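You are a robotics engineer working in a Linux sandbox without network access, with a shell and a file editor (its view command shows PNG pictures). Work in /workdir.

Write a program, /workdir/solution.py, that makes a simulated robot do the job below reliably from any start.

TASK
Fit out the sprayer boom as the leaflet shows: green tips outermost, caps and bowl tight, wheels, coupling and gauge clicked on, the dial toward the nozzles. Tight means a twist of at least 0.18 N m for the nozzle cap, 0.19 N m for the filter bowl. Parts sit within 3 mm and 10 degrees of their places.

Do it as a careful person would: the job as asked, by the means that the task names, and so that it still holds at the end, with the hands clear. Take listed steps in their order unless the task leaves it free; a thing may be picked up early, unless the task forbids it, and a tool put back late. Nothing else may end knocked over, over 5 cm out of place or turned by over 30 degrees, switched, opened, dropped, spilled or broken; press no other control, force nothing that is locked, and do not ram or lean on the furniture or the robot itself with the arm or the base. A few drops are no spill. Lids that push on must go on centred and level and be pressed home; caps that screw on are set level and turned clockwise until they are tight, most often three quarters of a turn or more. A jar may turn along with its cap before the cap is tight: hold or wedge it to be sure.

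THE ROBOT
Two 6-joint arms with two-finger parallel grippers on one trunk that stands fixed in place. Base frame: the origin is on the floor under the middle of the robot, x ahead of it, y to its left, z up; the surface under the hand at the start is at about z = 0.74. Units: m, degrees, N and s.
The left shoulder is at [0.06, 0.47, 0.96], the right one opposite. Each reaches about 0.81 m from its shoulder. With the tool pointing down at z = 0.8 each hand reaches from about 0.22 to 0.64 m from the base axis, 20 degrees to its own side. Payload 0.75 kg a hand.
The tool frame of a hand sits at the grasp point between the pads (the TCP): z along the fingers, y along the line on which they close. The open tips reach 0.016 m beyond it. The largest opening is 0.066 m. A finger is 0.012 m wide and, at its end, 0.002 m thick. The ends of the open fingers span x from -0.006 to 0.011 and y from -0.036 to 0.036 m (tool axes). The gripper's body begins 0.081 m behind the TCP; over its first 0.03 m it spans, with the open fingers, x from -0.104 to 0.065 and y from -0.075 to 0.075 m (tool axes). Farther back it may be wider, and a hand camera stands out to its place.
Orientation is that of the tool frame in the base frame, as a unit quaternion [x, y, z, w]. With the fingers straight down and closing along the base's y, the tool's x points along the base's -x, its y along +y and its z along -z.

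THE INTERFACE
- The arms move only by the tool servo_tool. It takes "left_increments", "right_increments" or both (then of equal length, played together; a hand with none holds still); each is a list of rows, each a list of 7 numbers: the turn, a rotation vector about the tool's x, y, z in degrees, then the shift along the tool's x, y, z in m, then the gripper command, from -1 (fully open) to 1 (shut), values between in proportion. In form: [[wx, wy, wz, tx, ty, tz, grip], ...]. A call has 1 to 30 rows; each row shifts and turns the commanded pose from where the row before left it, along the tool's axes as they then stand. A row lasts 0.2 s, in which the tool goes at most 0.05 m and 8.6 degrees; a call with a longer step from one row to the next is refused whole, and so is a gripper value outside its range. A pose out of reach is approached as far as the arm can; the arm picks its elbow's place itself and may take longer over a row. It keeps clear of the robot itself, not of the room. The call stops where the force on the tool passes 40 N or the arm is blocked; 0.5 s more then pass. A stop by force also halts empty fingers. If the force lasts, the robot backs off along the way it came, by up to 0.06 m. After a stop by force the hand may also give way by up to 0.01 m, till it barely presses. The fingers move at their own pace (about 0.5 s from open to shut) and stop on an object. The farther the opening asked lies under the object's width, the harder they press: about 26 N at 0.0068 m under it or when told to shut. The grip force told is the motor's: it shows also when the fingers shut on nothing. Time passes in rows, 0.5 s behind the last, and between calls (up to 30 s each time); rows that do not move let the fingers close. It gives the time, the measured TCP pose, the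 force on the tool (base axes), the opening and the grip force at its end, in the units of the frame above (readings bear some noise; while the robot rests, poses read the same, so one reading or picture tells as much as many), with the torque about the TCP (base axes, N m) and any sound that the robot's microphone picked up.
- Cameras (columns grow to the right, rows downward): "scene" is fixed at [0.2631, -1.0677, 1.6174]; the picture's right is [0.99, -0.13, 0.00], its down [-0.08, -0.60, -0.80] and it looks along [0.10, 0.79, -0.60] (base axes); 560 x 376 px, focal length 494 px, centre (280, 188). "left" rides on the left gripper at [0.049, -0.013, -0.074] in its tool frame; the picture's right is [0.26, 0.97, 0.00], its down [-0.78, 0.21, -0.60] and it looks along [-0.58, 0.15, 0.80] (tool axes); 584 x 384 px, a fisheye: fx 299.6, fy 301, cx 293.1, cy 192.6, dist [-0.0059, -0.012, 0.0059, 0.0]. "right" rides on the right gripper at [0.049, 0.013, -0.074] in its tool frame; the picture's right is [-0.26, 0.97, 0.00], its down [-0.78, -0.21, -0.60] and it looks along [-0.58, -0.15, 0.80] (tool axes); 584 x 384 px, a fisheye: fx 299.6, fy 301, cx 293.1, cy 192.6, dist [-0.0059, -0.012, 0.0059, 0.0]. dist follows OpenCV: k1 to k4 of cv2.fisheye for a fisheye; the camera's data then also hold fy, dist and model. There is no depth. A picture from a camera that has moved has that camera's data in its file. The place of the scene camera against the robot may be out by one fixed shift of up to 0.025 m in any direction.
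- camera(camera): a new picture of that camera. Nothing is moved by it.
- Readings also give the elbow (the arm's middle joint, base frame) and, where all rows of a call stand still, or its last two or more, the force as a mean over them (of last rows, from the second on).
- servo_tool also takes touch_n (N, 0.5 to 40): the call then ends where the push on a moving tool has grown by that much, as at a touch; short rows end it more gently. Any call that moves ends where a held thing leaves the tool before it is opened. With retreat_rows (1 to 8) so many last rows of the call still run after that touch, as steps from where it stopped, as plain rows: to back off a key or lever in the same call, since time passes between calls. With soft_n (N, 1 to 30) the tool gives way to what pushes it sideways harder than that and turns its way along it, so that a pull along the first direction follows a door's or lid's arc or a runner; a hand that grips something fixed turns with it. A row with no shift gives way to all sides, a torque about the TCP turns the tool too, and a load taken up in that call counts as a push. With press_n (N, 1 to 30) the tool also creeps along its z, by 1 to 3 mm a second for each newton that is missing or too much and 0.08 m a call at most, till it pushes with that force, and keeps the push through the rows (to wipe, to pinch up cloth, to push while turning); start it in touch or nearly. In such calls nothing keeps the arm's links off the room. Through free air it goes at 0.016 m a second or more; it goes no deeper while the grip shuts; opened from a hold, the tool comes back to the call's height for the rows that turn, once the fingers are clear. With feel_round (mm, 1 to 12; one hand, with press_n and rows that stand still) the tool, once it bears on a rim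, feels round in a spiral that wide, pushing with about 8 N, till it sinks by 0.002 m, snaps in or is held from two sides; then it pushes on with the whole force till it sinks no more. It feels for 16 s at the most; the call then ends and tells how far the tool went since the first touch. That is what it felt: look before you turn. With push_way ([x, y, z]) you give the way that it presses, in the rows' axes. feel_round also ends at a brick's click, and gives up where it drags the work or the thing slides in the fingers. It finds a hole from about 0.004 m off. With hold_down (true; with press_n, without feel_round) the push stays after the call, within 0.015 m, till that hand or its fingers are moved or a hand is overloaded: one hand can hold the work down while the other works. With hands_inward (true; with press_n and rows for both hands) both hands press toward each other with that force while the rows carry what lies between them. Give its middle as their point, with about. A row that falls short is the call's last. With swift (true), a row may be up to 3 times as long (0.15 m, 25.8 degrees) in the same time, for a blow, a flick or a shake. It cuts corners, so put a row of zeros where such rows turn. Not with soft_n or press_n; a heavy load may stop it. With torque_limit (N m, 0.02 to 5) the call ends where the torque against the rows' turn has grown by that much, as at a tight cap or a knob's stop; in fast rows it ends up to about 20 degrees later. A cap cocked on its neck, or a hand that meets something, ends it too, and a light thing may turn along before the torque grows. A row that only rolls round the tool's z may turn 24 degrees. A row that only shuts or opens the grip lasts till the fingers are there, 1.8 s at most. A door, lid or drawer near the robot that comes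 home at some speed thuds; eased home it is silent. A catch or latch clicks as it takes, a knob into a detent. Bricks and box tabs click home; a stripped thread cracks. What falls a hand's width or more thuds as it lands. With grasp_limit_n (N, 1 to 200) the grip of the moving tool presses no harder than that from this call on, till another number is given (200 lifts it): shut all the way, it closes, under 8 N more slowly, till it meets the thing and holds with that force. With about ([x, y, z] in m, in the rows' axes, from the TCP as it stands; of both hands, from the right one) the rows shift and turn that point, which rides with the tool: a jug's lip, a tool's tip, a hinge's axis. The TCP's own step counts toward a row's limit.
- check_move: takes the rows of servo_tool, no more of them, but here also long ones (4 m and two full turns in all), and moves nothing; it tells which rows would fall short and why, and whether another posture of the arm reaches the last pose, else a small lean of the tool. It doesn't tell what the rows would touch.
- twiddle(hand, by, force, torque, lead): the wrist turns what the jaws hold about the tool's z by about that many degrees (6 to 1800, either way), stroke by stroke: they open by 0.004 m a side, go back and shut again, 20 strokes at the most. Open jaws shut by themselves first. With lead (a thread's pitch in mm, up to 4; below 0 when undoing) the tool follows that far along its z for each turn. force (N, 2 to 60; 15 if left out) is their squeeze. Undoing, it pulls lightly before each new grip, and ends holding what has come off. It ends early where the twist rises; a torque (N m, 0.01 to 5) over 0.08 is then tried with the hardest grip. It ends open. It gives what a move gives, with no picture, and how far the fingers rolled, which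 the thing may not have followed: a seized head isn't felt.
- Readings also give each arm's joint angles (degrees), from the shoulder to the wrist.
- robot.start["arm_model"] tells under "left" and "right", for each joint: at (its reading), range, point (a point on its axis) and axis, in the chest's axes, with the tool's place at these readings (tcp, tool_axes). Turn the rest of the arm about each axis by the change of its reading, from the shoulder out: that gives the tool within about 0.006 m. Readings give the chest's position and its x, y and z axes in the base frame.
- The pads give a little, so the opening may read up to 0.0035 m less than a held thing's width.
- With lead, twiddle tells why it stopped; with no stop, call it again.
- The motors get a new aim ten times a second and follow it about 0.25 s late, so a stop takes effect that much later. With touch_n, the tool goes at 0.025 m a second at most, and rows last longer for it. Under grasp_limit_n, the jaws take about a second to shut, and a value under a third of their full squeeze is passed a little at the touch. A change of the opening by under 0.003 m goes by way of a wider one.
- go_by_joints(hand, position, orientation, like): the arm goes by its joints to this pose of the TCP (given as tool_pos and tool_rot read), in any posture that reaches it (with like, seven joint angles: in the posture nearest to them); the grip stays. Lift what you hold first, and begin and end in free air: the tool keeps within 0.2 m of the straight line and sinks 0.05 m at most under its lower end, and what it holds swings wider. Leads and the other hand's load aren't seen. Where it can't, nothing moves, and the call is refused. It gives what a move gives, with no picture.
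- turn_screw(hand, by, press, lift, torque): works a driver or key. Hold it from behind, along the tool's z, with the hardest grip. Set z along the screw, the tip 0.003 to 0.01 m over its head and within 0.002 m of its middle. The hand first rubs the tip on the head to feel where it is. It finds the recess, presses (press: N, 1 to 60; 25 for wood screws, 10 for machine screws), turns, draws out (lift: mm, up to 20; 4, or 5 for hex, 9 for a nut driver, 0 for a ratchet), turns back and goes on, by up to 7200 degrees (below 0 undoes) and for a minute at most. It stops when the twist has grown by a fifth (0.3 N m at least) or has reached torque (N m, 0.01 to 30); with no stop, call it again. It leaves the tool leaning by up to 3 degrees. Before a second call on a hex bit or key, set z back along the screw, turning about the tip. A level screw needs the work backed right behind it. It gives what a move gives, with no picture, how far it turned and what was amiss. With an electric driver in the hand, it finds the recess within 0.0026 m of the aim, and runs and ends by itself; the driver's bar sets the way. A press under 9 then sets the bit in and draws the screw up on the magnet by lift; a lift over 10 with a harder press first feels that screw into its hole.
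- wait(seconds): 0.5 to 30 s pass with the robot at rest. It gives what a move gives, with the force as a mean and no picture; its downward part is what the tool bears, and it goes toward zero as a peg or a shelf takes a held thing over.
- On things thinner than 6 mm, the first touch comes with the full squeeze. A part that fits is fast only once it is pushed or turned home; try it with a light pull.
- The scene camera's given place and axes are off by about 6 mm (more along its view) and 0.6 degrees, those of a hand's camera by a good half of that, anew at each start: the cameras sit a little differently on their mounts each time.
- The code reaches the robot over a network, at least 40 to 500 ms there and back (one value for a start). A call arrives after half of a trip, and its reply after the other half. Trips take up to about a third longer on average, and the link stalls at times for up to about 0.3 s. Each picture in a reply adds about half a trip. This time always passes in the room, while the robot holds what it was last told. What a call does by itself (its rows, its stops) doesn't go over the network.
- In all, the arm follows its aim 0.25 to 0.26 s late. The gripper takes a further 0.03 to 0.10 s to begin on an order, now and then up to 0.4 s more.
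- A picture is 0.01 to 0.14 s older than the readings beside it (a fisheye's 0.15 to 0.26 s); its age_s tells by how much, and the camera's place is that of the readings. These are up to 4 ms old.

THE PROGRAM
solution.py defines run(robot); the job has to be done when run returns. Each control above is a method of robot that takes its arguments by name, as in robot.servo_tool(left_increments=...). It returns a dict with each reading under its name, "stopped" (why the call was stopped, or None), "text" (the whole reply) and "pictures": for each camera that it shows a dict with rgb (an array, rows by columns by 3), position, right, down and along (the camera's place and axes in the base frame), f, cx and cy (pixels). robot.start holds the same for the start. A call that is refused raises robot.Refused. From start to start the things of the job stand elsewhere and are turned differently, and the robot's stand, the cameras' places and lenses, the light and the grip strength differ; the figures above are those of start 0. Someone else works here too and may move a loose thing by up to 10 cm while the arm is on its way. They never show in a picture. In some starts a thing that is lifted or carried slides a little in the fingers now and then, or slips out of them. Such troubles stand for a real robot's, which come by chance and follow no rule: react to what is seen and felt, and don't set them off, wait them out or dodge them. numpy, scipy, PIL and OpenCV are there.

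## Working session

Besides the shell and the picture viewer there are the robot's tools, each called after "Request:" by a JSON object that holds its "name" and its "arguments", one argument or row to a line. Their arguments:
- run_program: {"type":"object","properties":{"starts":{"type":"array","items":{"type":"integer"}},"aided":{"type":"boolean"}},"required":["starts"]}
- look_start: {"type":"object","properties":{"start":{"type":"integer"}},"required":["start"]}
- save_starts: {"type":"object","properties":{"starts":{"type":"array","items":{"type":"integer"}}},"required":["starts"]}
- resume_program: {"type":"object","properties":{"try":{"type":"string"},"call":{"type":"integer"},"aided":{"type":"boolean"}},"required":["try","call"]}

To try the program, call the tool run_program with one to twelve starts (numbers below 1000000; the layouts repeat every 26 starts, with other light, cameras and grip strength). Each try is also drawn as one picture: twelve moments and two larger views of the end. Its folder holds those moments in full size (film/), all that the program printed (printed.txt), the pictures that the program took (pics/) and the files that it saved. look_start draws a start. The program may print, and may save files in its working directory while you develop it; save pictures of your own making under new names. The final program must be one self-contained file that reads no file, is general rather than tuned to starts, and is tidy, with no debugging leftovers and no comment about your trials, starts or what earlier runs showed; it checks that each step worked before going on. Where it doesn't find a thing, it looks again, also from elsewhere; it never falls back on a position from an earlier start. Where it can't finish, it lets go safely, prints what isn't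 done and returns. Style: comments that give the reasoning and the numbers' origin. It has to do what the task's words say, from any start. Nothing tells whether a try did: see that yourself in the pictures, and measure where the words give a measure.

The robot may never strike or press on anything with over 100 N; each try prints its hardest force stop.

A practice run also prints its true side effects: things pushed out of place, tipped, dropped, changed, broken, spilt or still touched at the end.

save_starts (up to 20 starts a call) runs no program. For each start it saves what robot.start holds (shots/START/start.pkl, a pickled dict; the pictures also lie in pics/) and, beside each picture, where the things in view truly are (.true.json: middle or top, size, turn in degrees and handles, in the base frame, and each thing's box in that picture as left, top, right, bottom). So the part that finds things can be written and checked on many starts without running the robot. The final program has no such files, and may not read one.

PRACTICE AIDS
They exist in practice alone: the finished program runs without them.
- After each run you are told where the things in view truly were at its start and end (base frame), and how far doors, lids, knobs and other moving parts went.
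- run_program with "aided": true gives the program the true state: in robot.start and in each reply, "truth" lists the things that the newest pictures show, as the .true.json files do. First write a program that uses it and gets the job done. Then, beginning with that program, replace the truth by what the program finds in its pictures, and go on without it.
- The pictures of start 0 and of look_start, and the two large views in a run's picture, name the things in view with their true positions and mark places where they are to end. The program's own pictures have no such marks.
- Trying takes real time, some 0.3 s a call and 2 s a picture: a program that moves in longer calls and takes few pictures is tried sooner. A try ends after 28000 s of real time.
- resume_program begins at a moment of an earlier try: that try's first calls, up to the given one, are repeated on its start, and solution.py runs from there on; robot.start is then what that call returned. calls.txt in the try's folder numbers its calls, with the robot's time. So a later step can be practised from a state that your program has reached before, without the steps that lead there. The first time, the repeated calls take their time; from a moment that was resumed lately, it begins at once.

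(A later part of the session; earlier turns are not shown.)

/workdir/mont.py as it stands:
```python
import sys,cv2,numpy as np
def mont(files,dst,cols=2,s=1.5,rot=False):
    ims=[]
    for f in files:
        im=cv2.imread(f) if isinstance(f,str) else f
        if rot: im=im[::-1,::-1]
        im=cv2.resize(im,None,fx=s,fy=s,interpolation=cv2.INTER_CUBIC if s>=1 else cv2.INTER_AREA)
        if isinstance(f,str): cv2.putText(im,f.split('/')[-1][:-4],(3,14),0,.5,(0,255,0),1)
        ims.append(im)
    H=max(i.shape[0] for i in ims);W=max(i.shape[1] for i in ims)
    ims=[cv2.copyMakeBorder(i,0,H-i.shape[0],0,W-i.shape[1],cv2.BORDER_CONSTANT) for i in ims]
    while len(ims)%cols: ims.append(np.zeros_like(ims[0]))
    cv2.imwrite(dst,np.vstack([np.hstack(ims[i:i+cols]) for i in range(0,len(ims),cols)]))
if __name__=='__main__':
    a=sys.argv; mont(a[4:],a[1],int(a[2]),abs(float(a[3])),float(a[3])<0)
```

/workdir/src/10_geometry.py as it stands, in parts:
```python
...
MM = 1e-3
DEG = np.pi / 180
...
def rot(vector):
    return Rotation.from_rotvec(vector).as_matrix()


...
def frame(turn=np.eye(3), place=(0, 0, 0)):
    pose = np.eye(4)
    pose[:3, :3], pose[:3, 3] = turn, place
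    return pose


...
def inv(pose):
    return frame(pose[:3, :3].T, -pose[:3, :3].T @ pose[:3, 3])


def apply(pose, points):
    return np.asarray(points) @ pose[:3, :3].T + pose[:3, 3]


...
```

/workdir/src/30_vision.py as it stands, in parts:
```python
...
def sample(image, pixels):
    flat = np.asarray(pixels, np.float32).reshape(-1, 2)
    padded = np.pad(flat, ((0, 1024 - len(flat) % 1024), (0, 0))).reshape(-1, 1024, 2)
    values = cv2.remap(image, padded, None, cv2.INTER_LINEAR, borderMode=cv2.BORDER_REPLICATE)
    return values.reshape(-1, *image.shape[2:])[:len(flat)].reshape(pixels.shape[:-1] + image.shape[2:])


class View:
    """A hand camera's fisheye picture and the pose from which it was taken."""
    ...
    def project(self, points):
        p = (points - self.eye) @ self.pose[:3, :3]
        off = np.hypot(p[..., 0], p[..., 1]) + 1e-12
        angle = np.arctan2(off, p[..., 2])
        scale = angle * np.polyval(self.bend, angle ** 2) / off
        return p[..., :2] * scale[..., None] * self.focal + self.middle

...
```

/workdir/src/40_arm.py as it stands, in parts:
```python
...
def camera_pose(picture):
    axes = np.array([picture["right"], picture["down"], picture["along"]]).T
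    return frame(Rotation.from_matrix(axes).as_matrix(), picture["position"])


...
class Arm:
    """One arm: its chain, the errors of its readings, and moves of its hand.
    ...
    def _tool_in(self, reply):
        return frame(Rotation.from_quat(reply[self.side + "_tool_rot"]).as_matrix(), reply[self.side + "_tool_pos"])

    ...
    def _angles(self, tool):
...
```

```bash
cd /workdir; cat exp/rec.py exp/e3.py; cat runs/007_start1/note.txt; cat dims.py
```

```text
import pickle, time, traceback
LOG=[]
np.set_printoptions(suppress=True,linewidth=220,precision=2)
OUT=open('note.txt','w')
def note(*a): print('[%d]'%sum(1 for x in LOG if x[0]!='x'),*a,file=OUT,flush=True)
class Rec:
    def __init__(s,robot): s._r=robot; s.start=robot.start; s.Refused=robot.Refused
    def __getattr__(s,n):
        def f(**k):
            r=getattr(s._r,n)(**k); c=dict(r)
            c['pictures']={c_:dict(p,rgb=cv2.imencode('.jpg',np.asarray(p['rgb']),[1,97,cv2.IMWRITE_JPEG_SAMPLING_FACTOR,cv2.IMWRITE_JPEG_SAMPLING_FACTOR_444])[1]) for c_,p in r.get('pictures',{}).items()}
            LOG.append((n,k,c))
            ex=[l for l in r['text'].split('\n') if not l.startswith(('left_','right_','chest','time_s','taken','stops so far','left joints allow','right joints allow'))]
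            if ex: note('   !',' | '.join(ex)[:330])
            return r
        return f
def run(robot):
    t=time.time()
    try: main(Rec(robot))
    except Exception: note(traceback.format_exc()); print(traceback.format_exc()[-500:])
    finally:
        note('real',round(time.time()-t),'cpu',round(time.process_time())); pickle.dump((robot.start,LOG),open('log.pkl','wb'))
def main(robot):
    arms=[Arm(robot,'left'),Arm(robot,'right')]
    def park(a): a.go(frame(facing(0),[.27,np.sign(a.shoulder[1])*.58,1.0]),rest=2)
    for a in arms: park(a)
    for a in arms:
        sg=np.sign(a.shoulder[1])
        for x,y in [(.27,.58),(.27,.35),(.27,.12),(.46,.1),(.5,.34),(.5,.58)]:
            p=[x,sg*y,1.0]
            H=next(H for l in range(0,50,3) for H in [frame(rot(np.cross(unit(level(p-a.shoulder)),UP)*l*DEG)@facing(0),p)] if a.slack(H)>8*DEG)
            a.go(H,rest=2); a.look()
        for r in (.38,.53):
            a.go(frame(facing(0),[.06+r,sg*.47,.93]),rest=1); q0=a.wanted; res=[]
            for s in (1,-1,1,-1):
                a.TRAIL=np.zeros(6)
                a.follow([a.hand_for(q0+s*np.array([1,1,-1,1,1,1])*k*DEG,a.error) for k in (-2,0,2,3,3.5,4)],rest=2)
                res.append(np.array(a.reply[a.side+'_joint angles'])[[0,1,3,4,5,6]])
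            print(a.side,r,4-abs(np.diff(res,axis=0)).mean(0)/2); del a.TRAIL
        for p,l in (([.42,.12,.9],10),([.5,.05,.9],25)):
            p[1]*=sg; H=frame(facing(a.heading_to(p),l*DEG),p); a.go(shift(UP*.03)@H)
            for z in (0,-.005,-.01,-.005,0,.01,.03,.025,.02):
                a.go(shift(UP*z)@H,step=.01); note(a.side,z,(a.hand-a.goal)[:3,3]@H[:3,:3]/MM,rotvec(inv(a.goal)@a.hand)/DEG)
        for p,hd,l in (([.42,.2,.93],-70,0),([.33,.1,.93],20,0),([.42,.05,.92],-20,20),([.5,.15,.92],-120,0),([.36,.0,.9],-50,20)):
            H=frame(facing(sg*hd*DEG,l*DEG),[p[0],sg*p[1],p[2]]); note('slack',a.slack(H)/DEG); a.go(H,rest=2); a.look()
        a.go(frame(facing(0),[.35,sg*.3,1.0])); park(a)
    if abs(robot.start['left_tool_pos'][0]-.3321)<.001:
        L,R=arms; R.go(frame(facing(70*DEG,65*DEG),[.4,-.08,.97]),rest=2); L.set_opening(.03)
        for hd in (-110,-65,-20,25,70):
            L.go(frame(facing(hd*DEG),[.45,.13,.87]),rest=2); R.look(); LOG.append(('x',L.hand,R.hand))
[26] left 0 [ 0.93 -0.12  5.69] [-0.04  0.37  0.39]
[27] left -0.005 [ 1.66 -0.18  5.35] [-0.04  0.37  0.39]
[28] left -0.01 [ 1.37 -0.67  4.08] [-0.04  0.37  0.39]
[29] left -0.005 [ 1.83 -0.44  1.57] [-0.08  0.26  0.39]
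[30] left 0 [ 0.32 -0.6   1.12] [-0.08  0.26  0.39]
[31] left 0.01 [ 0.97 -0.79  2.13] [-0.12  0.16  0.39]
[32] left 0.03 [ 1.59 -1.04  0.49] [-0.19  0.31  0.4 ]
[33] left 0.025 [ 2.46 -0.93  4.3 ] [-0.1   0.52  0.39]
[34] left 0.02 [ 1.36 -0.87  5.  ] [-0.1   0.52  0.39]
[36] left 0 [3.9  0.76 5.26] [-0.04  0.64  0.07]
[37] left -0.005 [3.08 0.84 4.42] [-0.09  0.54  0.08]
[38] left -0.01 [3.82 0.91 4.42] [-0.04  0.64  0.07]
[39] left -0.005 [4.57 1.02 3.75] [-0.12  0.81  0.04]
[40] left 0 [3.5  1.14 4.14] [-0.12  0.81  0.04]
[41] left 0.01 [3.82 1.07 3.99] [-0.12  0.81  0.04]
[42] left 0.03 [3.32 1.44 3.68] [-0.18  0.95  0.05]
[43] left 0.025 [4.14 1.45 3.94] [-0.15  0.68  0.09]
[44] left 0.02 [4.39 1.45 4.49] [-0.15  0.68  0.09]
[44] slack 46.19815548217649
[46] slack 45.53393925765977
[48] slack 38.72638471336887
[50] slack 22.373987956446065
[52] slack 38.70438848594173
[80] right 0 [1.47 1.47 5.08] [-0.09  0.54  0.38]
[81] right -0.005 [1.06 1.4  5.66] [-0.09  0.54  0.38]
[82] right -0.01 [0.58 1.6  5.95] [-0.06  0.43  0.22]
[83] right -0.005 [1.86 1.29 2.78] [-0.    0.33  0.37]
[84] right 0 [1.87 1.3  2.67] [-0.05  0.44  0.37]
[85] right 0.01 [1.33 1.38 2.47] [-0.05  0.44  0.37]
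[86] right 0.03 [0.67 1.39 1.97] [-0.05  0.44  0.37]
[87] right 0.025 [0.7  1.59 3.9 ] [0.02 0.59 0.37]
[88] right 0.02 [0.23 1.66 4.08] [0.02 0.59 0.37]
[90] right 0 [3.74 0.6  5.24] [-0.36  0.81  0.68]
[91] right -0.005 [2.66 0.21 6.29] [-0.36  0.81  0.68]
[92] right -0.01 [3.86 0.33 6.18] [-0.36  0.81  0.68]
[93] right -0.005 [ 2.81 -0.78  5.79] [-0.15  0.89  0.64]
[94] right 0 [ 3.58 -0.86  6.11] [-0.13  1.14  0.63]
[95] right 0.01 [ 3.33 -1.01  4.9 ] [-0.13  1.14  0.63]
[96] right 0.03 [ 4.15 -1.3   5.5 ] [-0.15  0.89  0.64]
[97] right 0.025 [ 3.34 -0.88  7.3 ] [-0.29  0.84  0.51]
[98] right 0.02 [ 4.04 -0.92  7.75] [-0.15  0.89  0.64]
[98] slack 46.20934440391953
[100] slack 45.55094111037187
[102] slack 38.778111530005226
[104] slack 22.48645184468439
[106] slack 38.756281392289125
[122] real 155 cpu 2
exec(open('/workdir/src/10_geometry.py').read())
PIXEL_CENTRE=0.5
TABLE=(185,185,185); PLATE=(85,90,100); BLACK=(28,28,29); HOLE=(4,4,4); WHITE=(240,240,240); STEEL=(290,290,290); BRASS=(225,180,85); FINGER=(42,42,42)
exec(open('/workdir/src/30_vision.py').read())
np.set_printoptions(suppress=True,linewidth=200,precision=3)
import pickle
D0=dict(px=80,py=195,lx0=-77,lx1=-65,ly=43,nx=-37,n1=50,n2=150,nz=75,nr=10.5,ni=7.3,bh=13,bw=13,bz=47,pz=30,pr=10,e0=6,e1=14,e2=176,e3=184,er=11.5,c1=25,c2=123,cx=15,cy=6,cz=43,bx=47,cb1=123,cb2=-75,br=9.5,be=-110,vy=100,vx=6,xr=8,vhx=14,vhy=12,vz=48,vr=9.5,vz1=55,sr=4,sz=70,fy=43,fr=21,fz=52,fr1=16,fz1=62,fi=13.5,fc=9.5,gy=-32,gr=10,gz0=52,gr1=11.5,gr2=10.3,gz=69,gi=5.5,ky=166,kr=13,kz0=52,kr1=6.5,kz=72,scx=70,scy=185,scr=4,scz=13)
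D0.update({'px': 78.7, 'py': 195.1, 'lx0': -76.5, 'lx1': -63.9, 'ly': 42.4, 'nx': -37, 'n1': 50, 'n2': 150, 'nz': 73.6, 'nr': 10.4, 'ni': 7.7, 'bh': 12.6, 'bw': 11.7, 'bz': 46.1, 'pz': 32.2, 'pr': 9.5, 'e0': 7.5, 'e1': 15.9, 'e2': 179.9, 'e3': 188.1, 'er': 11.5, 'c1': 26.0, 'c2': 125.5, 'cx': 14.8, 'cy': 6.8, 'cz': 44.1, 'bx': 47.2, 'cb1': 122.5, 'cb2': -72.3, 'br': 9.4, 'be': -112.2, 'vy': 100.4, 'vx': 6.1, 'xr': 8.6, 'vhx': 13.4, 'vhy': 12.3, 'vz': 47.4, 'vr': 10, 'vz1': 54.0, 'sr': 4, 'sz': 69.8, 'fy': 42.2, 'fr': 22.9, 'fz': 47.3, 'fr1': 17.5, 'fz1': 59.9, 'fi': 15.7, 'fc': 10.4, 'gy': -32.2, 'gr': 12.2, 'gz0': 50, 'gr1': 13.0, 'gr2': 11.0, 'gz': 67.4, 'gi': 6.3, 'ky': 165.5, 'kr': 13.7, 'kz0': 51.0, 'kr1': 6.8, 'kz': 72.0, 'scx': 68.2, 'scy': 184.8, 'scr': 3.5, 'scz': 12},bz0=20,vz0=19,px0=-79.5,gz00=47,gz01=51,fz2=59)
def boom(d):
    globals().update({'_'+k:v for k,v in d.items()})
    pm=lambda c,h:(c-h,c+h)
    P=box((_px0,_px),pm(0,_py),(0,10),PLATE)+box((_lx0,_lx1),pm(0,_ly),(9,10.3),WHITE)
    for s in (1,-1):
        for x in (-_scx,_scx): P+=lathe([WHITE,(_scr,10),(_scr,_scz),(0,_scz)],(x,s*_scy,0))
        for y in (_n1,_n2):
            P+=box(pm(_nx,_bh),pm(s*y,_bw),(_bz0,_bz),BLACK)
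            P+=lathe([BLACK,(_nr,_bz),(_nr,_nz),(_ni,_nz),HOLE,(_ni,50),(0,50)],(_nx,s*y,0))
        P+=lathe([BLACK,(0,_e0),(_er,_e0),(_er,_e1),(_pr,_e1),STEEL,(_pr,_e2),BLACK,(_er,_e2),(_er,_e3),(0,_e3)],(_nx,0,_pz),s*EY)
        for x,y in ((_nx,s*_c1),(_nx,s*_c2),(_bx,_cb1 if s>0 else _cb2)): P+=box(pm(x,_cx),pm(y,_cy),(10,_cz),WHITE)
        P+=lathe([BLACK,(_xr,_nx),(_xr,_bx)],(0,s*_vy,_pz),EX)
        P+=box(pm(_vx,_vhx),pm(s*_vy,_vhy),(_vz0,_vz),BLACK)
        P+=lathe([BRASS,(_vr,_vz),(_vr,_vz1),(_sr,_vz1),(_sr,_sz-1),(_sr-1,_sz),(0,_sz)],(_vx,s*_vy,0))
    P+=lathe([BLACK,(0,_be),(_br,_be),(_br,_ky)],(_bx,0,_pz),EY)
    P+=lathe([BLACK,(_fr,10),(_fr,_fz),(_fr1,_fz),(_fr1,_fz1),(_fi,_fz1),HOLE,(_fi,52),(_fc,52),(_fc,_fz2),BLACK,(0,_fz2)],(_bx,_fy,0))
    P+=lathe([BRASS,(_gr,10),(_gr,_gz00),(_gr1,_gz00),(_gr1,_gz0),(_gr2,_gz01),(_gr2,_gz-1),(_gr2-1,_gz),(_gi,_gz),(90,55,15),(_gi,50),(0,50)],(_bx,_gy,0))
    P+=lathe([BRASS,(_kr,10),(_kr,_kz0),(_kr1,_kz0),(_kr1,_kz-1.5),(_kr1-1.5,_kz),(0,_kz)],(_bx,_ky,0))
    return Shape(P,4.013*MM)
def camT(p): return frame(Rotation.from_matrix(np.array([p['right'],p['down'],p['along']]).T).as_matrix(),p['position'])
def toolT(r,h): return frame(Rotation.from_quat(r[h+'_tool_rot']).as_matrix(),r[h+'_tool_pos'])
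def draw(view,edges,pose,shape,s=3,gamma=.7,im=None):
    if im is None: im=cv2.resize((255*(view.rgb[:,:,::-1]/255)**gamma).astype(np.uint8),None,fx=s,fy=s,interpolation=cv2.INTER_CUBIC)
    m,w,_=edges.match(pose,pose[:3,3],1.)
    for p,ww in zip(view.project(apply(pose,edges.points)),w):
        cv2.circle(im,tuple(np.round(((p+.5)*s-.5)*16).astype(int)),20,(0,255,0) if ww>.4 else (255,0,255),-1,cv2.LINE_AA,4)
    return im
F0=dict(a0=5,a1=15,z0=16,y0=0.2,t0=1.5,y1=2,t1=24,ax0=0,ax1=0)
FD={'a0': 4.93, 'a1': 19.53, 'z0': 16, 'y0': 0.02, 't0': 1.76, 'y1': 5.09, 't1': 24.89, 'ax0': 0, 'ax1': -3.78}
def finger(d,s):
    return hull([(d['ax0']+x*d['a0'],s*y,d['z0']) for x in(-1,1) for y in(d['y0'],d['t0'])]+[(d['ax1']+x*d['a1'],s*y,-37) for x in(-1,1) for y in(d['y1'],d['t1'])],FINGER)
def moved(P,o): return [('hull',c+np.multiply(o,MM),col) for _,c,col in P]
def fingers(d,w): return Shape(moved(finger(d,1),(0,w/2,0))+moved(finger(d,-1),(0,-w/2,0)),1.507*MM)
def roots(w): return Shape(sum([hull([(x,s*(w/2+y),z) for y in(4.5,29) for x,z in((-24,-36),(16,-36),(26,-44),(27,-60),(20,-85),(-38,-85))],FINGER) for s in(1,-1)],[]),10*MM)
def MOUNT(h):
    s=1 if h=='left' else -1
    return frame(Rotation.from_matrix([[s*.2561,-.7752,-.5775],[.9667,s*.2052,s*.1532],[0,-.5974,.8019]]).as_matrix(),[.0485,-s*.0126,-.0741])
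def jointfit(items,build,d,free,reach,blur,prior=2.):
    "items: dict(views=[(view,others)],pose,belief,arg); refines dims d and poses"
    cache={}
    def shp(k,arg):
        if (k,arg) not in cache: cache[k,arg]=build(dict(d,**({k:d[k]+1e-3} if k else {})),*arg)
        return cache[k,arg]
    H=np.eye(len(free))/prior**2; g=np.zeros(len(free)); ee=[]
    for it in items:
        arg=it.get('arg',()); S=shp(None,arg); f=Fit(it['views'],S,it['pose'],it['belief'],reach); it['pose']=f.pose; it['fit']=f
        if f.share<it.get('min',.3): continue
        A=[]
        for e in f.edges:
            m,w,J=e.match(f.pose,apply(f.pose,S.centre),blur); eye=apply(inv(f.pose),e.view.eye)
            p0=S.edges(eye)[0]; a0=e.across(apply(f.pose,p0[e.index])); Jd=[]
            for k in free:
                p=shp(k,arg).edges(eye)[0]
                j=(e.across(apply(f.pose,p[e.index]))-a0)/1e-3 if len(p)==len(p0) else 0*a0
                Jd.append(np.where(abs(j)>30,0,j))
            A.append((m,w,J,np.array(Jd).T)); ee.append((w*m*m).sum()/(w.sum()+1e-9))
        m,w,J,Jd=map(np.concatenate,zip(*A))
        Hp=np.linalg.inv((J.T*w)@J+it['belief']); B=(Jd.T*w)@J
        H+=(Jd.T*w)@Jd-B@Hp@B.T; g+=(Jd.T*w)@m-B@Hp@((J.T*w)@m)
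    st=np.linalg.solve(H,g)
    for k,x in zip(free,st): d[k]=float(d[k]+x)
    print('rms',np.sqrt(np.mean(ee)).round(3),'share',np.mean([it['fit'].share for it in items]).round(3),'step',abs(st).max().round(2),flush=True)
```

```bash
cd /workdir; cat > lib.py <<'E'
import glob,pickle,json,sys,os,time
for f in sorted(glob.glob('/workdir/src/*.py')): exec(compile(open(f).read(),f,'exec'))
np.set_printoptions(suppress=True,linewidth=200,precision=2)
def load(path):
    start,LOG=pickle.load(open(path+'/log.pkl','rb')); return start,LOG
def pic(entry):
    p=list(entry[2]['pictures'].values())[0]; return dict(p,rgb=cv2.imdecode(p['rgb'],1))
def save(name,rgb): cv2.imwrite('/workdir/v/'+name,np.clip(np.asarray(rgb),0,255).astype(np.uint8)[:,:,::-1])
def montage(ims,cols):
    ims=list(ims)+[0*ims[0]]*(-len(ims)%cols)
    return np.vstack([np.hstack(ims[i:i+cols]) for i in range(0,len(ims),cols)])
class Fake:
    def __init__(s,start): s.start=start
E
cat > b1.py <<'E'
from lib import *
start,LOG=load('runs/007_start1')
ps=[pic(e)['rgb'] for e in LOG if e[0]=='camera']
print(len(ps))
save('a.png',montage([p[::-1,::-1] for p in ps[:6]+ps[11:17]],3))
save('b.png',montage([p for p in ps[22:]],3))
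for side in ('left',):
    a=Arm(Fake(start),side); aim=a.aim; qa0=a._angles(aim)
    for i,e in enumerate(LOG):
        if e[0]=='servo_tool' and side+'_increments' in e[1]:
            tr=np.zeros(6)
            for row in e[1][side+'_increments']:
                aim=aim@frame(rot(np.multiply(row[:3],DEG)),row[3:6]); qa=a._angles(aim); tr=np.where(abs(qa-qa0)>.01*DEG,np.sign(qa-qa0),tr); qa0=qa
            q=a._angles(a._tool_in(e[2])); print(i,(qa/DEG).round(0),(q-qa)/DEG,tr.astype(int))
E
export OMP_NUM_THREADS=1; python3 b1.py
```

```text
27
0 [ 28. -10. 109.  -0.  81.  28.] [ 0.68  0.32  0.99 -1.16 -0.28  0.99] [ 1  1 -1 -1 -1  1]
2 [ 28. -10. 109.  -0.  81.  28.] [ 0.61  0.35  0.81 -1.12 -0.29  0.8 ] [0 0 0 0 0 0]
4 [-30.  -9. 108.  -0.  81. -30.] [ 0.87 -0.5   0.94 -0.8  -0.42  0.84] [-1  1 -1  0 -1 -1]
6 [-59.  22.  74.  -0.  85. -59.] [ 0.39 -0.64  0.9   0.11 -0.28  0.31] [-1  1 -1  0  1 -1]
8 [-42.  50.  31.  -0.  94. -42.] [ 0.13  0.12 -0.49 -0.17  0.78 -0.18] [ 1  1 -1 -1  1  1]
10 [-16.  31.  59.   0.  90. -16.] [-0.29  0.78  0.04 -0.63 -0.23 -0.31] [ 1 -1  1  1  1  1]
12 [14. 32. 60.  0. 89. 14.] [ 0.21 -0.28  1.55 -1.14 -0.6   0.11] [ 1  1 -1  0  1  1]
14 [-0. 18. 91.  0. 70. -0.] [ 0.43  0.91  0.23 -1.06 -0.27  0.88] [-1 -1  1  0 -1 -1]
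15 [ 4. 23. 87.  4. 74.  4.] [-0.13 -0.45  1.46 -1.14 -0.71 -0.02] [ 1  1 -1  1  1  1]
16 [-4. 15. 95. -4. 66. -4.] [ 0.53  1.25 -0.45 -0.9   0.18  0.9 ] [-1 -1  1 -1 -1 -1]
17 [ 4. 23. 87.  4. 74.  4.] [-0.12  0.03  0.76 -1.23 -0.15  0.27] [ 1  1 -1  1  1  1]
18 [-4. 15. 95. -4. 66. -4.] [ 0.52  0.85  0.02 -0.89 -0.22  0.91] [-1 -1  1 -1 -1 -1]
19 [ 0. 51. 42.  0. 88.  0.] [-0.04  0.16  0.34 -1.22  0.14  0.21] [ 1  1 -1  1  1  1]
20 [ 4. 54. 38.  4. 92.  4.] [-0.09  0.02  0.96 -1.37 -0.22  0.11] [ 1  1 -1  1  1  1]
21 [-4. 46. 46. -4. 84. -4.] [ 0.38  1.    0.87 -0.79 -0.69  0.61] [-1 -1  1 -1 -1 -1]
22 [ 4. 54. 38.  4. 92.  4.] [-0.1   0.28  0.37 -1.38  0.12 -0.24] [ 1  1 -1  1  1  1]
23 [-4. 46. 46. -4. 84. -4.] [ 0.38  1.68 -0.52 -0.9   0.12  0.44] [-1 -1  1 -1 -1 -1]
24 [-44.  36.  67.   0.  67.   0.] [ 0.52 -0.34  0.62 -0.34  0.04  0.38] [-1  1 -1  1  1  1]
25 [-44.  38.  72.   0.  62.   0.] [ 0.23 -0.33 -0.3  -0.15 -0.15  0.03] [ 0  1  1  0 -1  0]
26 [-44.  38.  72.   0.  61.   0.] [ 0.23 -0.48 -0.1  -0.15 -0.2   0.02] [ 0  1  1  0 -1  0]
27 [-44.  38.  73.   0.  60.   0.] [ 0.17 -0.54 -0.25 -0.14  0.02 -0.05] [ 0  1  1  0 -1  0]
28 [-44.  36.  71.   0.  61.   0.] [ 0.18  0.96  0.73 -0.09 -0.27 -0.06] [ 0 -1 -1  0  1  0]
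29 [-44.  36.  71.   0.  62.   0.] [ 0.16  1.18  0.23 -0.09  0.01 -0.07] [ 0 -1 -1  0  1  0]
30 [-44.  35.  70.   0.  64.   0.] [ 0.11  1.07  0.63 -0.03 -0.4  -0.14] [ 0 -1 -1  0  1  0]
31 [-44.  34.  67.   0.  67.   0.] [ 0.05  0.91  0.58  0.04 -0.03 -0.21] [ 0 -1 -1  0  1  0]
32 [-44.  36.  69.   0.  66.   0.] [ 0.11 -0.69  0.03 -0.06  0.02 -0.13] [ 0  1  1  0 -1  0]
33 [-44.  37.  69.   0.  65.   0.] [ 0.11 -0.42 -0.3  -0.06  0.09 -0.12] [ 0  1  1  0 -1  0]
34 [-43.  48.  51.   0.  57.   0.] [-0.22 -0.65  1.25 -0.13 -0.19 -0.05] [ 1  1 -1 -1 -1  0]
35 [-43.  49.  55.   0.  52.   0.] [-0.2  -0.46 -0.2  -0.06  0.15 -0.17] [ 0  1  1  0 -1  0]
36 [-43.  49.  56.   0.  51.   0.] [-0.21 -0.5  -0.32  0.    0.21 -0.21] [ 0  1  1  0 -1  0]
37 [-43.  50.  56.   0.  50.   0.] [-0.19 -0.55 -0.2  -0.06  0.24 -0.15] [ 0  1  1  0 -1  0]
38 [-43.  47.  55.   0.  52.   0.] [-0.21  1.23  0.71  0.04  0.02 -0.26] [ 0 -1 -1  0  1  0]
39 [-43.  47.  54.   0.  52.   0.] [-0.19  1.46  0.27  0.03  0.22 -0.24] [ 0 -1 -1  0  1  0]
40 [-43.  47.  53.   0.  54.   0.] [-0.2   1.37  0.44  0.03  0.15 -0.25] [ 0 -1 -1  0  1  0]
41 [-43.  46.  51.   0.  57.   0.] [-0.19  1.5   0.07  0.09  0.53 -0.25] [ 0 -1 -1  0  1  0]
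42 [-43.  48.  52.   0.  56.   0.] [-0.17 -0.72  0.03  0.05  0.22 -0.18] [ 0  1  1  0 -1  0]
43 [-43.  48.  53.   0.  55.   0.] [-0.17 -0.69  0.09  0.05  0.13 -0.18] [ 0  1  1  0 -1  0]
44 [-37.  31.  73.   0.  76.  33.] [-0.22  1.01 -0.77 -0.44  0.22 -0.39] [ 1 -1  1  1  1  1]
46 [-54.  34.  70.   0.  77. -74.] [ 0.1  -0.36  0.42  0.01 -0.14  0.16] [-1  1 -1  0  1 -1]
48 [-53.  42.  61.  13.  61. -38.] [-0.11 -0.43  0.35 -0.35  0.24 -0.13] [-1  1 -1  1 -1  1]
50 [-36.  54.  38.  -0.  89.  84.] [-0.24 -0.64  1.11 -0.25 -0.53 -0.41] [ 1  1 -1 -1  1  1]
52 [-59.  40.  66.   4.  53. -10.] [ 0.15  1.03 -0.06  0.14 -0.27  0.11] [-1 -1  1  1 -1 -1]
54 [-30.   7.  91.   0.  81. -30.] [ 0.16  0.25  0.21 -0.59 -0.59  0.79] [ 1 -1  1  1  1 -1]
55 [ 28. -10. 109.   0.  81.  28.] [ 0.8   0.09  1.7  -1.29 -0.52  0.97] [ 1  1 -1  0 -1  1]
111 [ 28. -10. 109.   0.  81.  28.] [ 1.11  0.19  1.16 -1.42 -0.79  1.18] [0 0 0 0 0 0]
112 [-42.  49.  56.   0.  75.  69.] [ 0.44 -0.01  0.3  -0.47 -0.15 -0.27] [-1  1 -1  0  1  1]
115 [-41.  50.  55.   0.  76.  23.] [-0.19 -0.29  0.52 -0.44 -0.21  0.53] [ 1  1 -1  0  1 -1]
118 [-41.  49.  56.   0.  75. -21.] [-0.05  0.65  0.6  -0.48 -0.69  0.63] [ 1 -1  1  0 -1 -1]
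121 [-40.  48.  57.   0.  75. -66.] [-0.17  0.98 -0.12 -0.44 -0.23  0.5 ] [ 1 -1  1  0 -1 -1]
124 [ -41.   47.   58.    0.   74. -111.] [-0.04  1.38 -0.79 -0.37  0.44  0.55] [-1 -1  1  0 -1 -1]
```

View /workdir/v/a.png

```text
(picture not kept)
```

View /workdir/v/b.png

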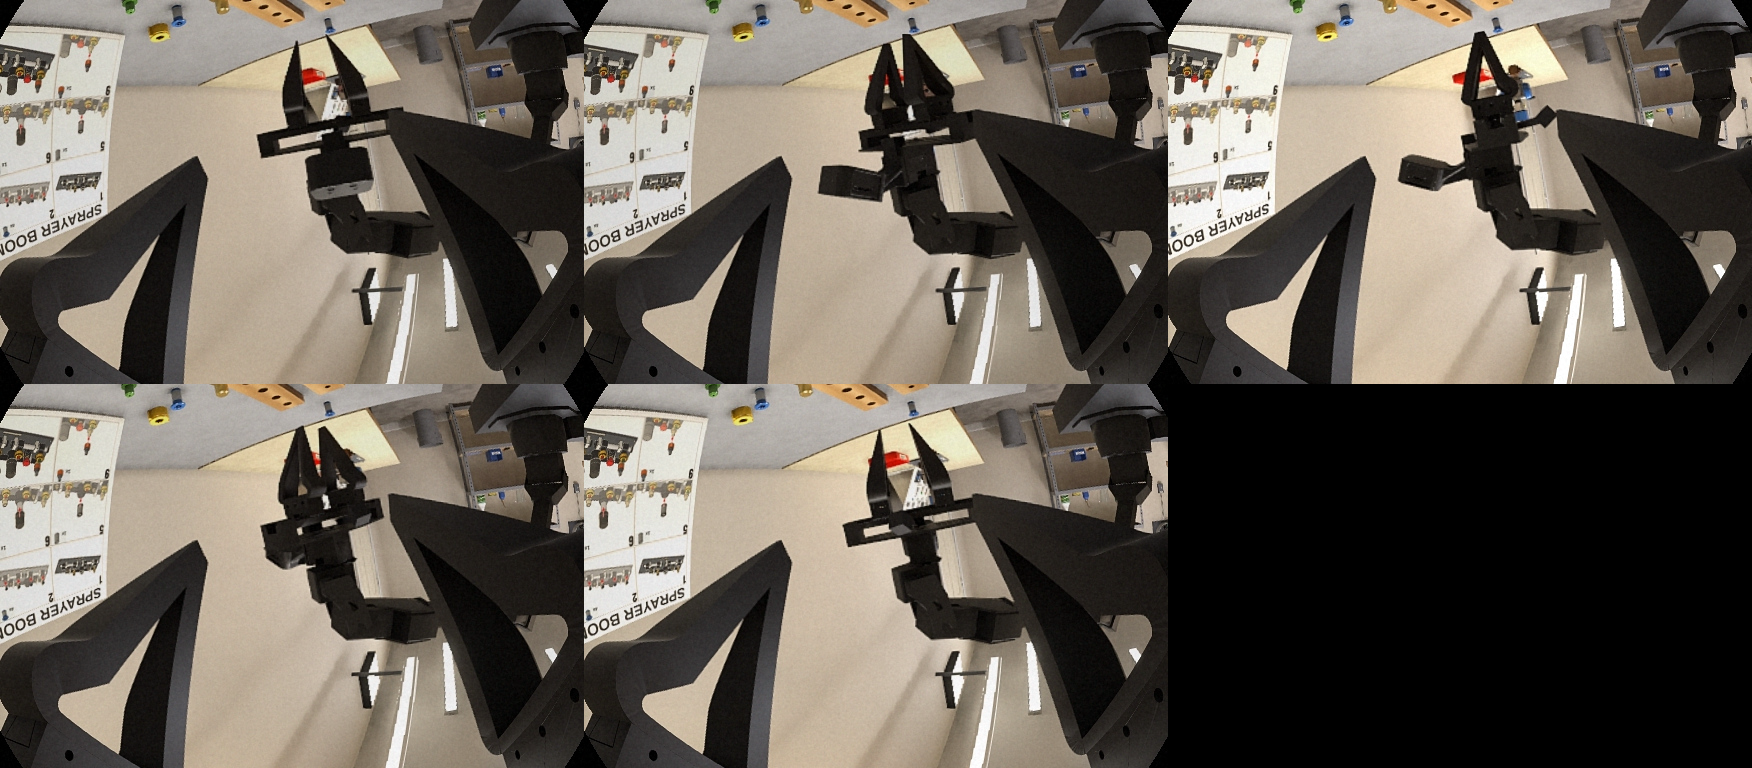

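```bash
cd /workdir; cat a7.py | head -60; cat a8.py; ls shots/1 shots/1/pics; python3 -c "
import json;d=json.load(open('shots/1/pics/000_scene.true.json'));print(json.dumps(d)[:900])"
```

```text
from dims import *
from mont import mont
FS=fingers(FD,66);RS=roots(66)
d=dict(D0); S=boom(d)
def coarse(v,others,T,ranges):
    uv=np.stack(np.meshgrid(np.arange(4,584,5.),np.arange(4,384,5.)),-1).reshape(-1,2)
    dep,col=v.expect(uv,[(S,T)]); r=v.rays(uv); dep=np.where(np.isfinite(dep),dep,(.74-v.eye[2])/r[:,2])
    X=apply(inv(T),v.eye+dep[:,None]*r); k=np.flatnonzero((abs(X[:,0])<.1)&(abs(X[:,1])<.215)); k=k[::max(1,len(k)//700)]; X=X[k]; c=tone(col[k]); c-=c.mean(0)
    im=tone(v.rgb); best=(-9,T)
    m=np.isinf(v.expect(uv,others)[0]).reshape(76,-1).astype(np.float32); m=cv2.resize(m,(584,384))
    im=cv2.GaussianBlur(im,(0,0),2)
    for a in ranges[2]:
      for x in ranges[0]:
        Ts=[shift([x,y,0])@T@frame(rot(UP*a*DEG)) for y in ranges[1]]
        px=v.project(np.array([apply(t,X) for t in Ts])); w=(sample(m,px)*v.shows(px))[...,None]; s=sample(im,px); s=(s-(s*w).sum(1,keepdims=True)/(w.sum(1,keepdims=True)+1))*w
        sc=(s*c).sum((1,2))/np.sqrt((s*s).sum((1,2))*(c*c*w).sum((1,2))+1e-6)*w.mean((1,2))**.3
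        if sc.max()>best[0]: best=(sc.max(),Ts[sc.argmax()])
    return best
items=[]
for s in (0,3,8):
  log=pickle.load(open(f'runs/005_start{s}/log.pkl','rb'))
  for hh in('left','right'):
    P=[p for n,h,k,p in log if n=='pic' and h==hh]
    off=Fit([(View(P[-1],MOUNT(hh)),[(RS,np.eye(4))])],FS,shift([.003,0,0]),spread(*[1e-5]*3,*[5*MM]*3),(30,10,3)).pose
    B=shift([.47,0,.74]); E=np.eye(3)
    for i in [5,4]+list(range(6,24))+[2,3]:
        p=P[i]; G=camT(p)@inv(MOUNT(hh)); G0=G.copy(); G=turn_about(G[:3,3],E)@G@shift([.003,0,0]); v=View(p,G@inv(off)@MOUNT(hh)); oth=[(FS,G),(RS,G)]
        if i==5: sc,T=coarse(v,oth,B,(np.arange(-.06,.06,.007),np.arange(-.2,.12,.007),range(-12,13,3)))
        else: sc,T=coarse(v,oth,B,(np.arange(-.012,.013,.004),np.arange(-.012,.013,.004),range(-2,3,2)))
        bel=spread(*[4*DEG]*3,*[15*MM]*3); f=Fit([(v,oth)],S,T,bel,(12,8,4))
        items.append(dict(views=[(v,oth)],pose=f.pose,belief=bel,s=s,h=hh,i=i,G=G,G0=G0,reading=p['reading'],off=off))
        if i==5:
            E=swing(f.pose[:3,2],UP); B=turn_about(G[:3,3],E)@f.pose; print(s,hh,sc,B[:3,3],rotvec(B)/DEG)
print()
for reach in ((6,4),(5,),(4,),(4,),(3,),(3,),(3,)):
    jointfit(items,boom,d,[k for k in d if k not in('n1','n2','nx')],reach,2 if reach[0]>3 else 1)
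print({k:round(v,1) for k,v in d.items()})
mont([draw(it['views'][0][0],it['fit'].edges[0],it['pose'],None,3)[:700] for it in (items[22+11],items[110+16])],'v/a.png',1,1)
for it in items: it['share']=it['fit'].share; it['info']=it['fit'].information; del it['fit']
pickle.dump((d,items),open('boomfit.pkl','wb'))
from dims import *
import kin
from scipy.optimize import least_squares
d,items=pickle.load(open('boomfit.pkl','rb'))
def tw(x): return frame(rot(x[:3]),x[3:6])
for s in (0,3,8):
  st=pickle.load(open(f'shots/{s}/start.pkl','rb'))
  for h in('left','right'):
    K=kin.Kin(st,h); I=[it for it in items if it['s']==s and it['h']==h and it['share']>.45 and np.sqrt(np.trace(np.linalg.inv(it['info'])[:3,:3]))<.25*DEG]
    Q=[K.ik(it['G0'],np.radians(it['reading'][h+'_joint angles'])[kin.J6]) for it in I]
    Js=[K.fk(q,True)[1] for q in Q]
    M=[inv(it['pose'])@it['G']@shift([-.0035,0,0]) for it in I]
    def res(x,mode):
        o=[]
        for q,m,it,J in zip(Q,M,I,Js):
            T=it['G0']
            if mode>=1:
                dq=np.r_[0,x[12:16],0]
                if mode>=2: dq=dq+np.r_[0,x[16]*np.sin(q[1]+.196)+x[17]*np.sin(q[1]+q[2]),x[18]*np.sin(q[1]+q[2]),0,x[19]*np.sin(q[1]+q[2]+q[4]),0]
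                t=J@dq; T=frame(rot(t[3:])@T[:3,:3],T[:3,3]+t[:3])
            T=T@tw(x[6:12]); W=shift([.47,0,.74])@tw(x[:6])@m
            o.append(np.r_[rotvec(W@inv(T))/DEG*2,(W-T)[:3,3]/MM])
        return np.r_[np.ravel(o),x[12:]/DEG*.3]
    for mode in (0,1,2):
        r=least_squares(res,np.zeros(20),args=(mode,),loss='soft_l1',x_scale=.01); e=r.fun[:-8].reshape(-1,6)*[.5,.5,.5,1,1,1]
        print(s,h,len(I),mode,'rms',e.std(0).round(2),'B',(r.x[:3]/DEG).round(1),(r.x[3:6]/MM).round(1),'tool',(r.x[6:9]/DEG).round(1),(r.x[9:12]/MM).round(1),(r.x[12:12+4*mode]/DEG).round(1))
    if s==8 and h=='left':
        for it,q,ee in zip(I,Q,e): print(it['i'],(q/DEG).round(0),ee.round(1))
shots/1:
pics
start.pkl

shots/1/pics:
000_left.json
000_left.png
000_left.true.json
000_right.json
000_right.png
000_right.true.json
000_scene.json
000_scene.png
000_scene.true.json
{"time_s": 0.0, "things": [{"name": "nozzle strainer", "centre": [0.332, 0.248, 0.754], "size": [0.021, 0.021, 0.029], "yaw": -83.0, "tilt": 0, "foot_top_z": [0.74, 0.769], "box": [202, 157, 209, 168]}, {"name": "green spray tip", "centre": [0.499, -0.071, 0.761], "size": [0.02, 0.02, 0.022], "yaw": -109.0, "tilt": 0, "foot_top_z": [0.75, 0.772], "box": [318, 191, 325, 198]}, {"name": "nozzle strainer", "centre": [0.618, 0.125, 0.754], "size": [0.021, 0.021, 0.029], "yaw": 45.0, "tilt": 0, "foot_top_z": [0.74, 0.769], "box": [300, 132, 307, 141]}, {"name": "red spray tip", "centre": [0.416, 0.136, 0.748], "size": [0.02, 0.02, 0.022], "yaw": -121.0, "tilt": 107, "foot_top_z": [0.734, 0.763]}, {"name": "nozzle strainer", "centre": [0.489, 0.41, 0.754], "size": [0.021, 0.021, 0.029], "yaw": -81.0, "tilt": 0, "foot_top_z": [0.74, 0.769]}, {"name": "red spray tip", "centre": [0.606, -0.025, 0
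```

```bash
cd /workdir; cat > b2.py <<'E'
from lib import *
start,LOG=load('runs/007_start1')
R=Arm(Fake(start),'right')
I=[i for i,e in enumerate(LOG) if e[0]=='x']
ims=[]
for k,ax in ((2,0),(0,1),(4,1)):
    _,L,Rh=LOG[I[k]]; p=pic(LOG[I[k]-1]); v=View(p,camera_pose(p))
    u,z=np.meshgrid(np.arange(-140,140,.5),np.arange(-270,30,.5)); P=np.zeros(u.shape+(3,)); P[...,ax]=u; P[...,2]=z
    im=(255*(sample(v.rgb,v.project(apply(L,P*MM)))/255)**.6).astype(np.uint8)
    for g in range(-140,140,20): cv2.line(im,((g+140)*2,0),((g+140)*2,600),(0,160,255) if g else (255,0,0),1); cv2.putText(im,str(g),((g+140)*2,595),0,.33,(255,0,0))
    for g in range(-260,30,20): cv2.line(im,(0,(g+270)*2),(560,(g+270)*2),(0,160,255) if g else (255,0,0),1); cv2.putText(im,str(g),(0,(g+270)*2),0,.33,(255,0,0))
    ims.append(im); print(apply(inv(L),v.eye))
save('a.png',montage(ims,3))
E
export OMP_NUM_THREADS=1; python3 b2.py
```

```text
[-0.01 -0.32 -0.1 ]
[-0.32  0.01 -0.1 ]
[ 0.32 -0.01 -0.09]
```

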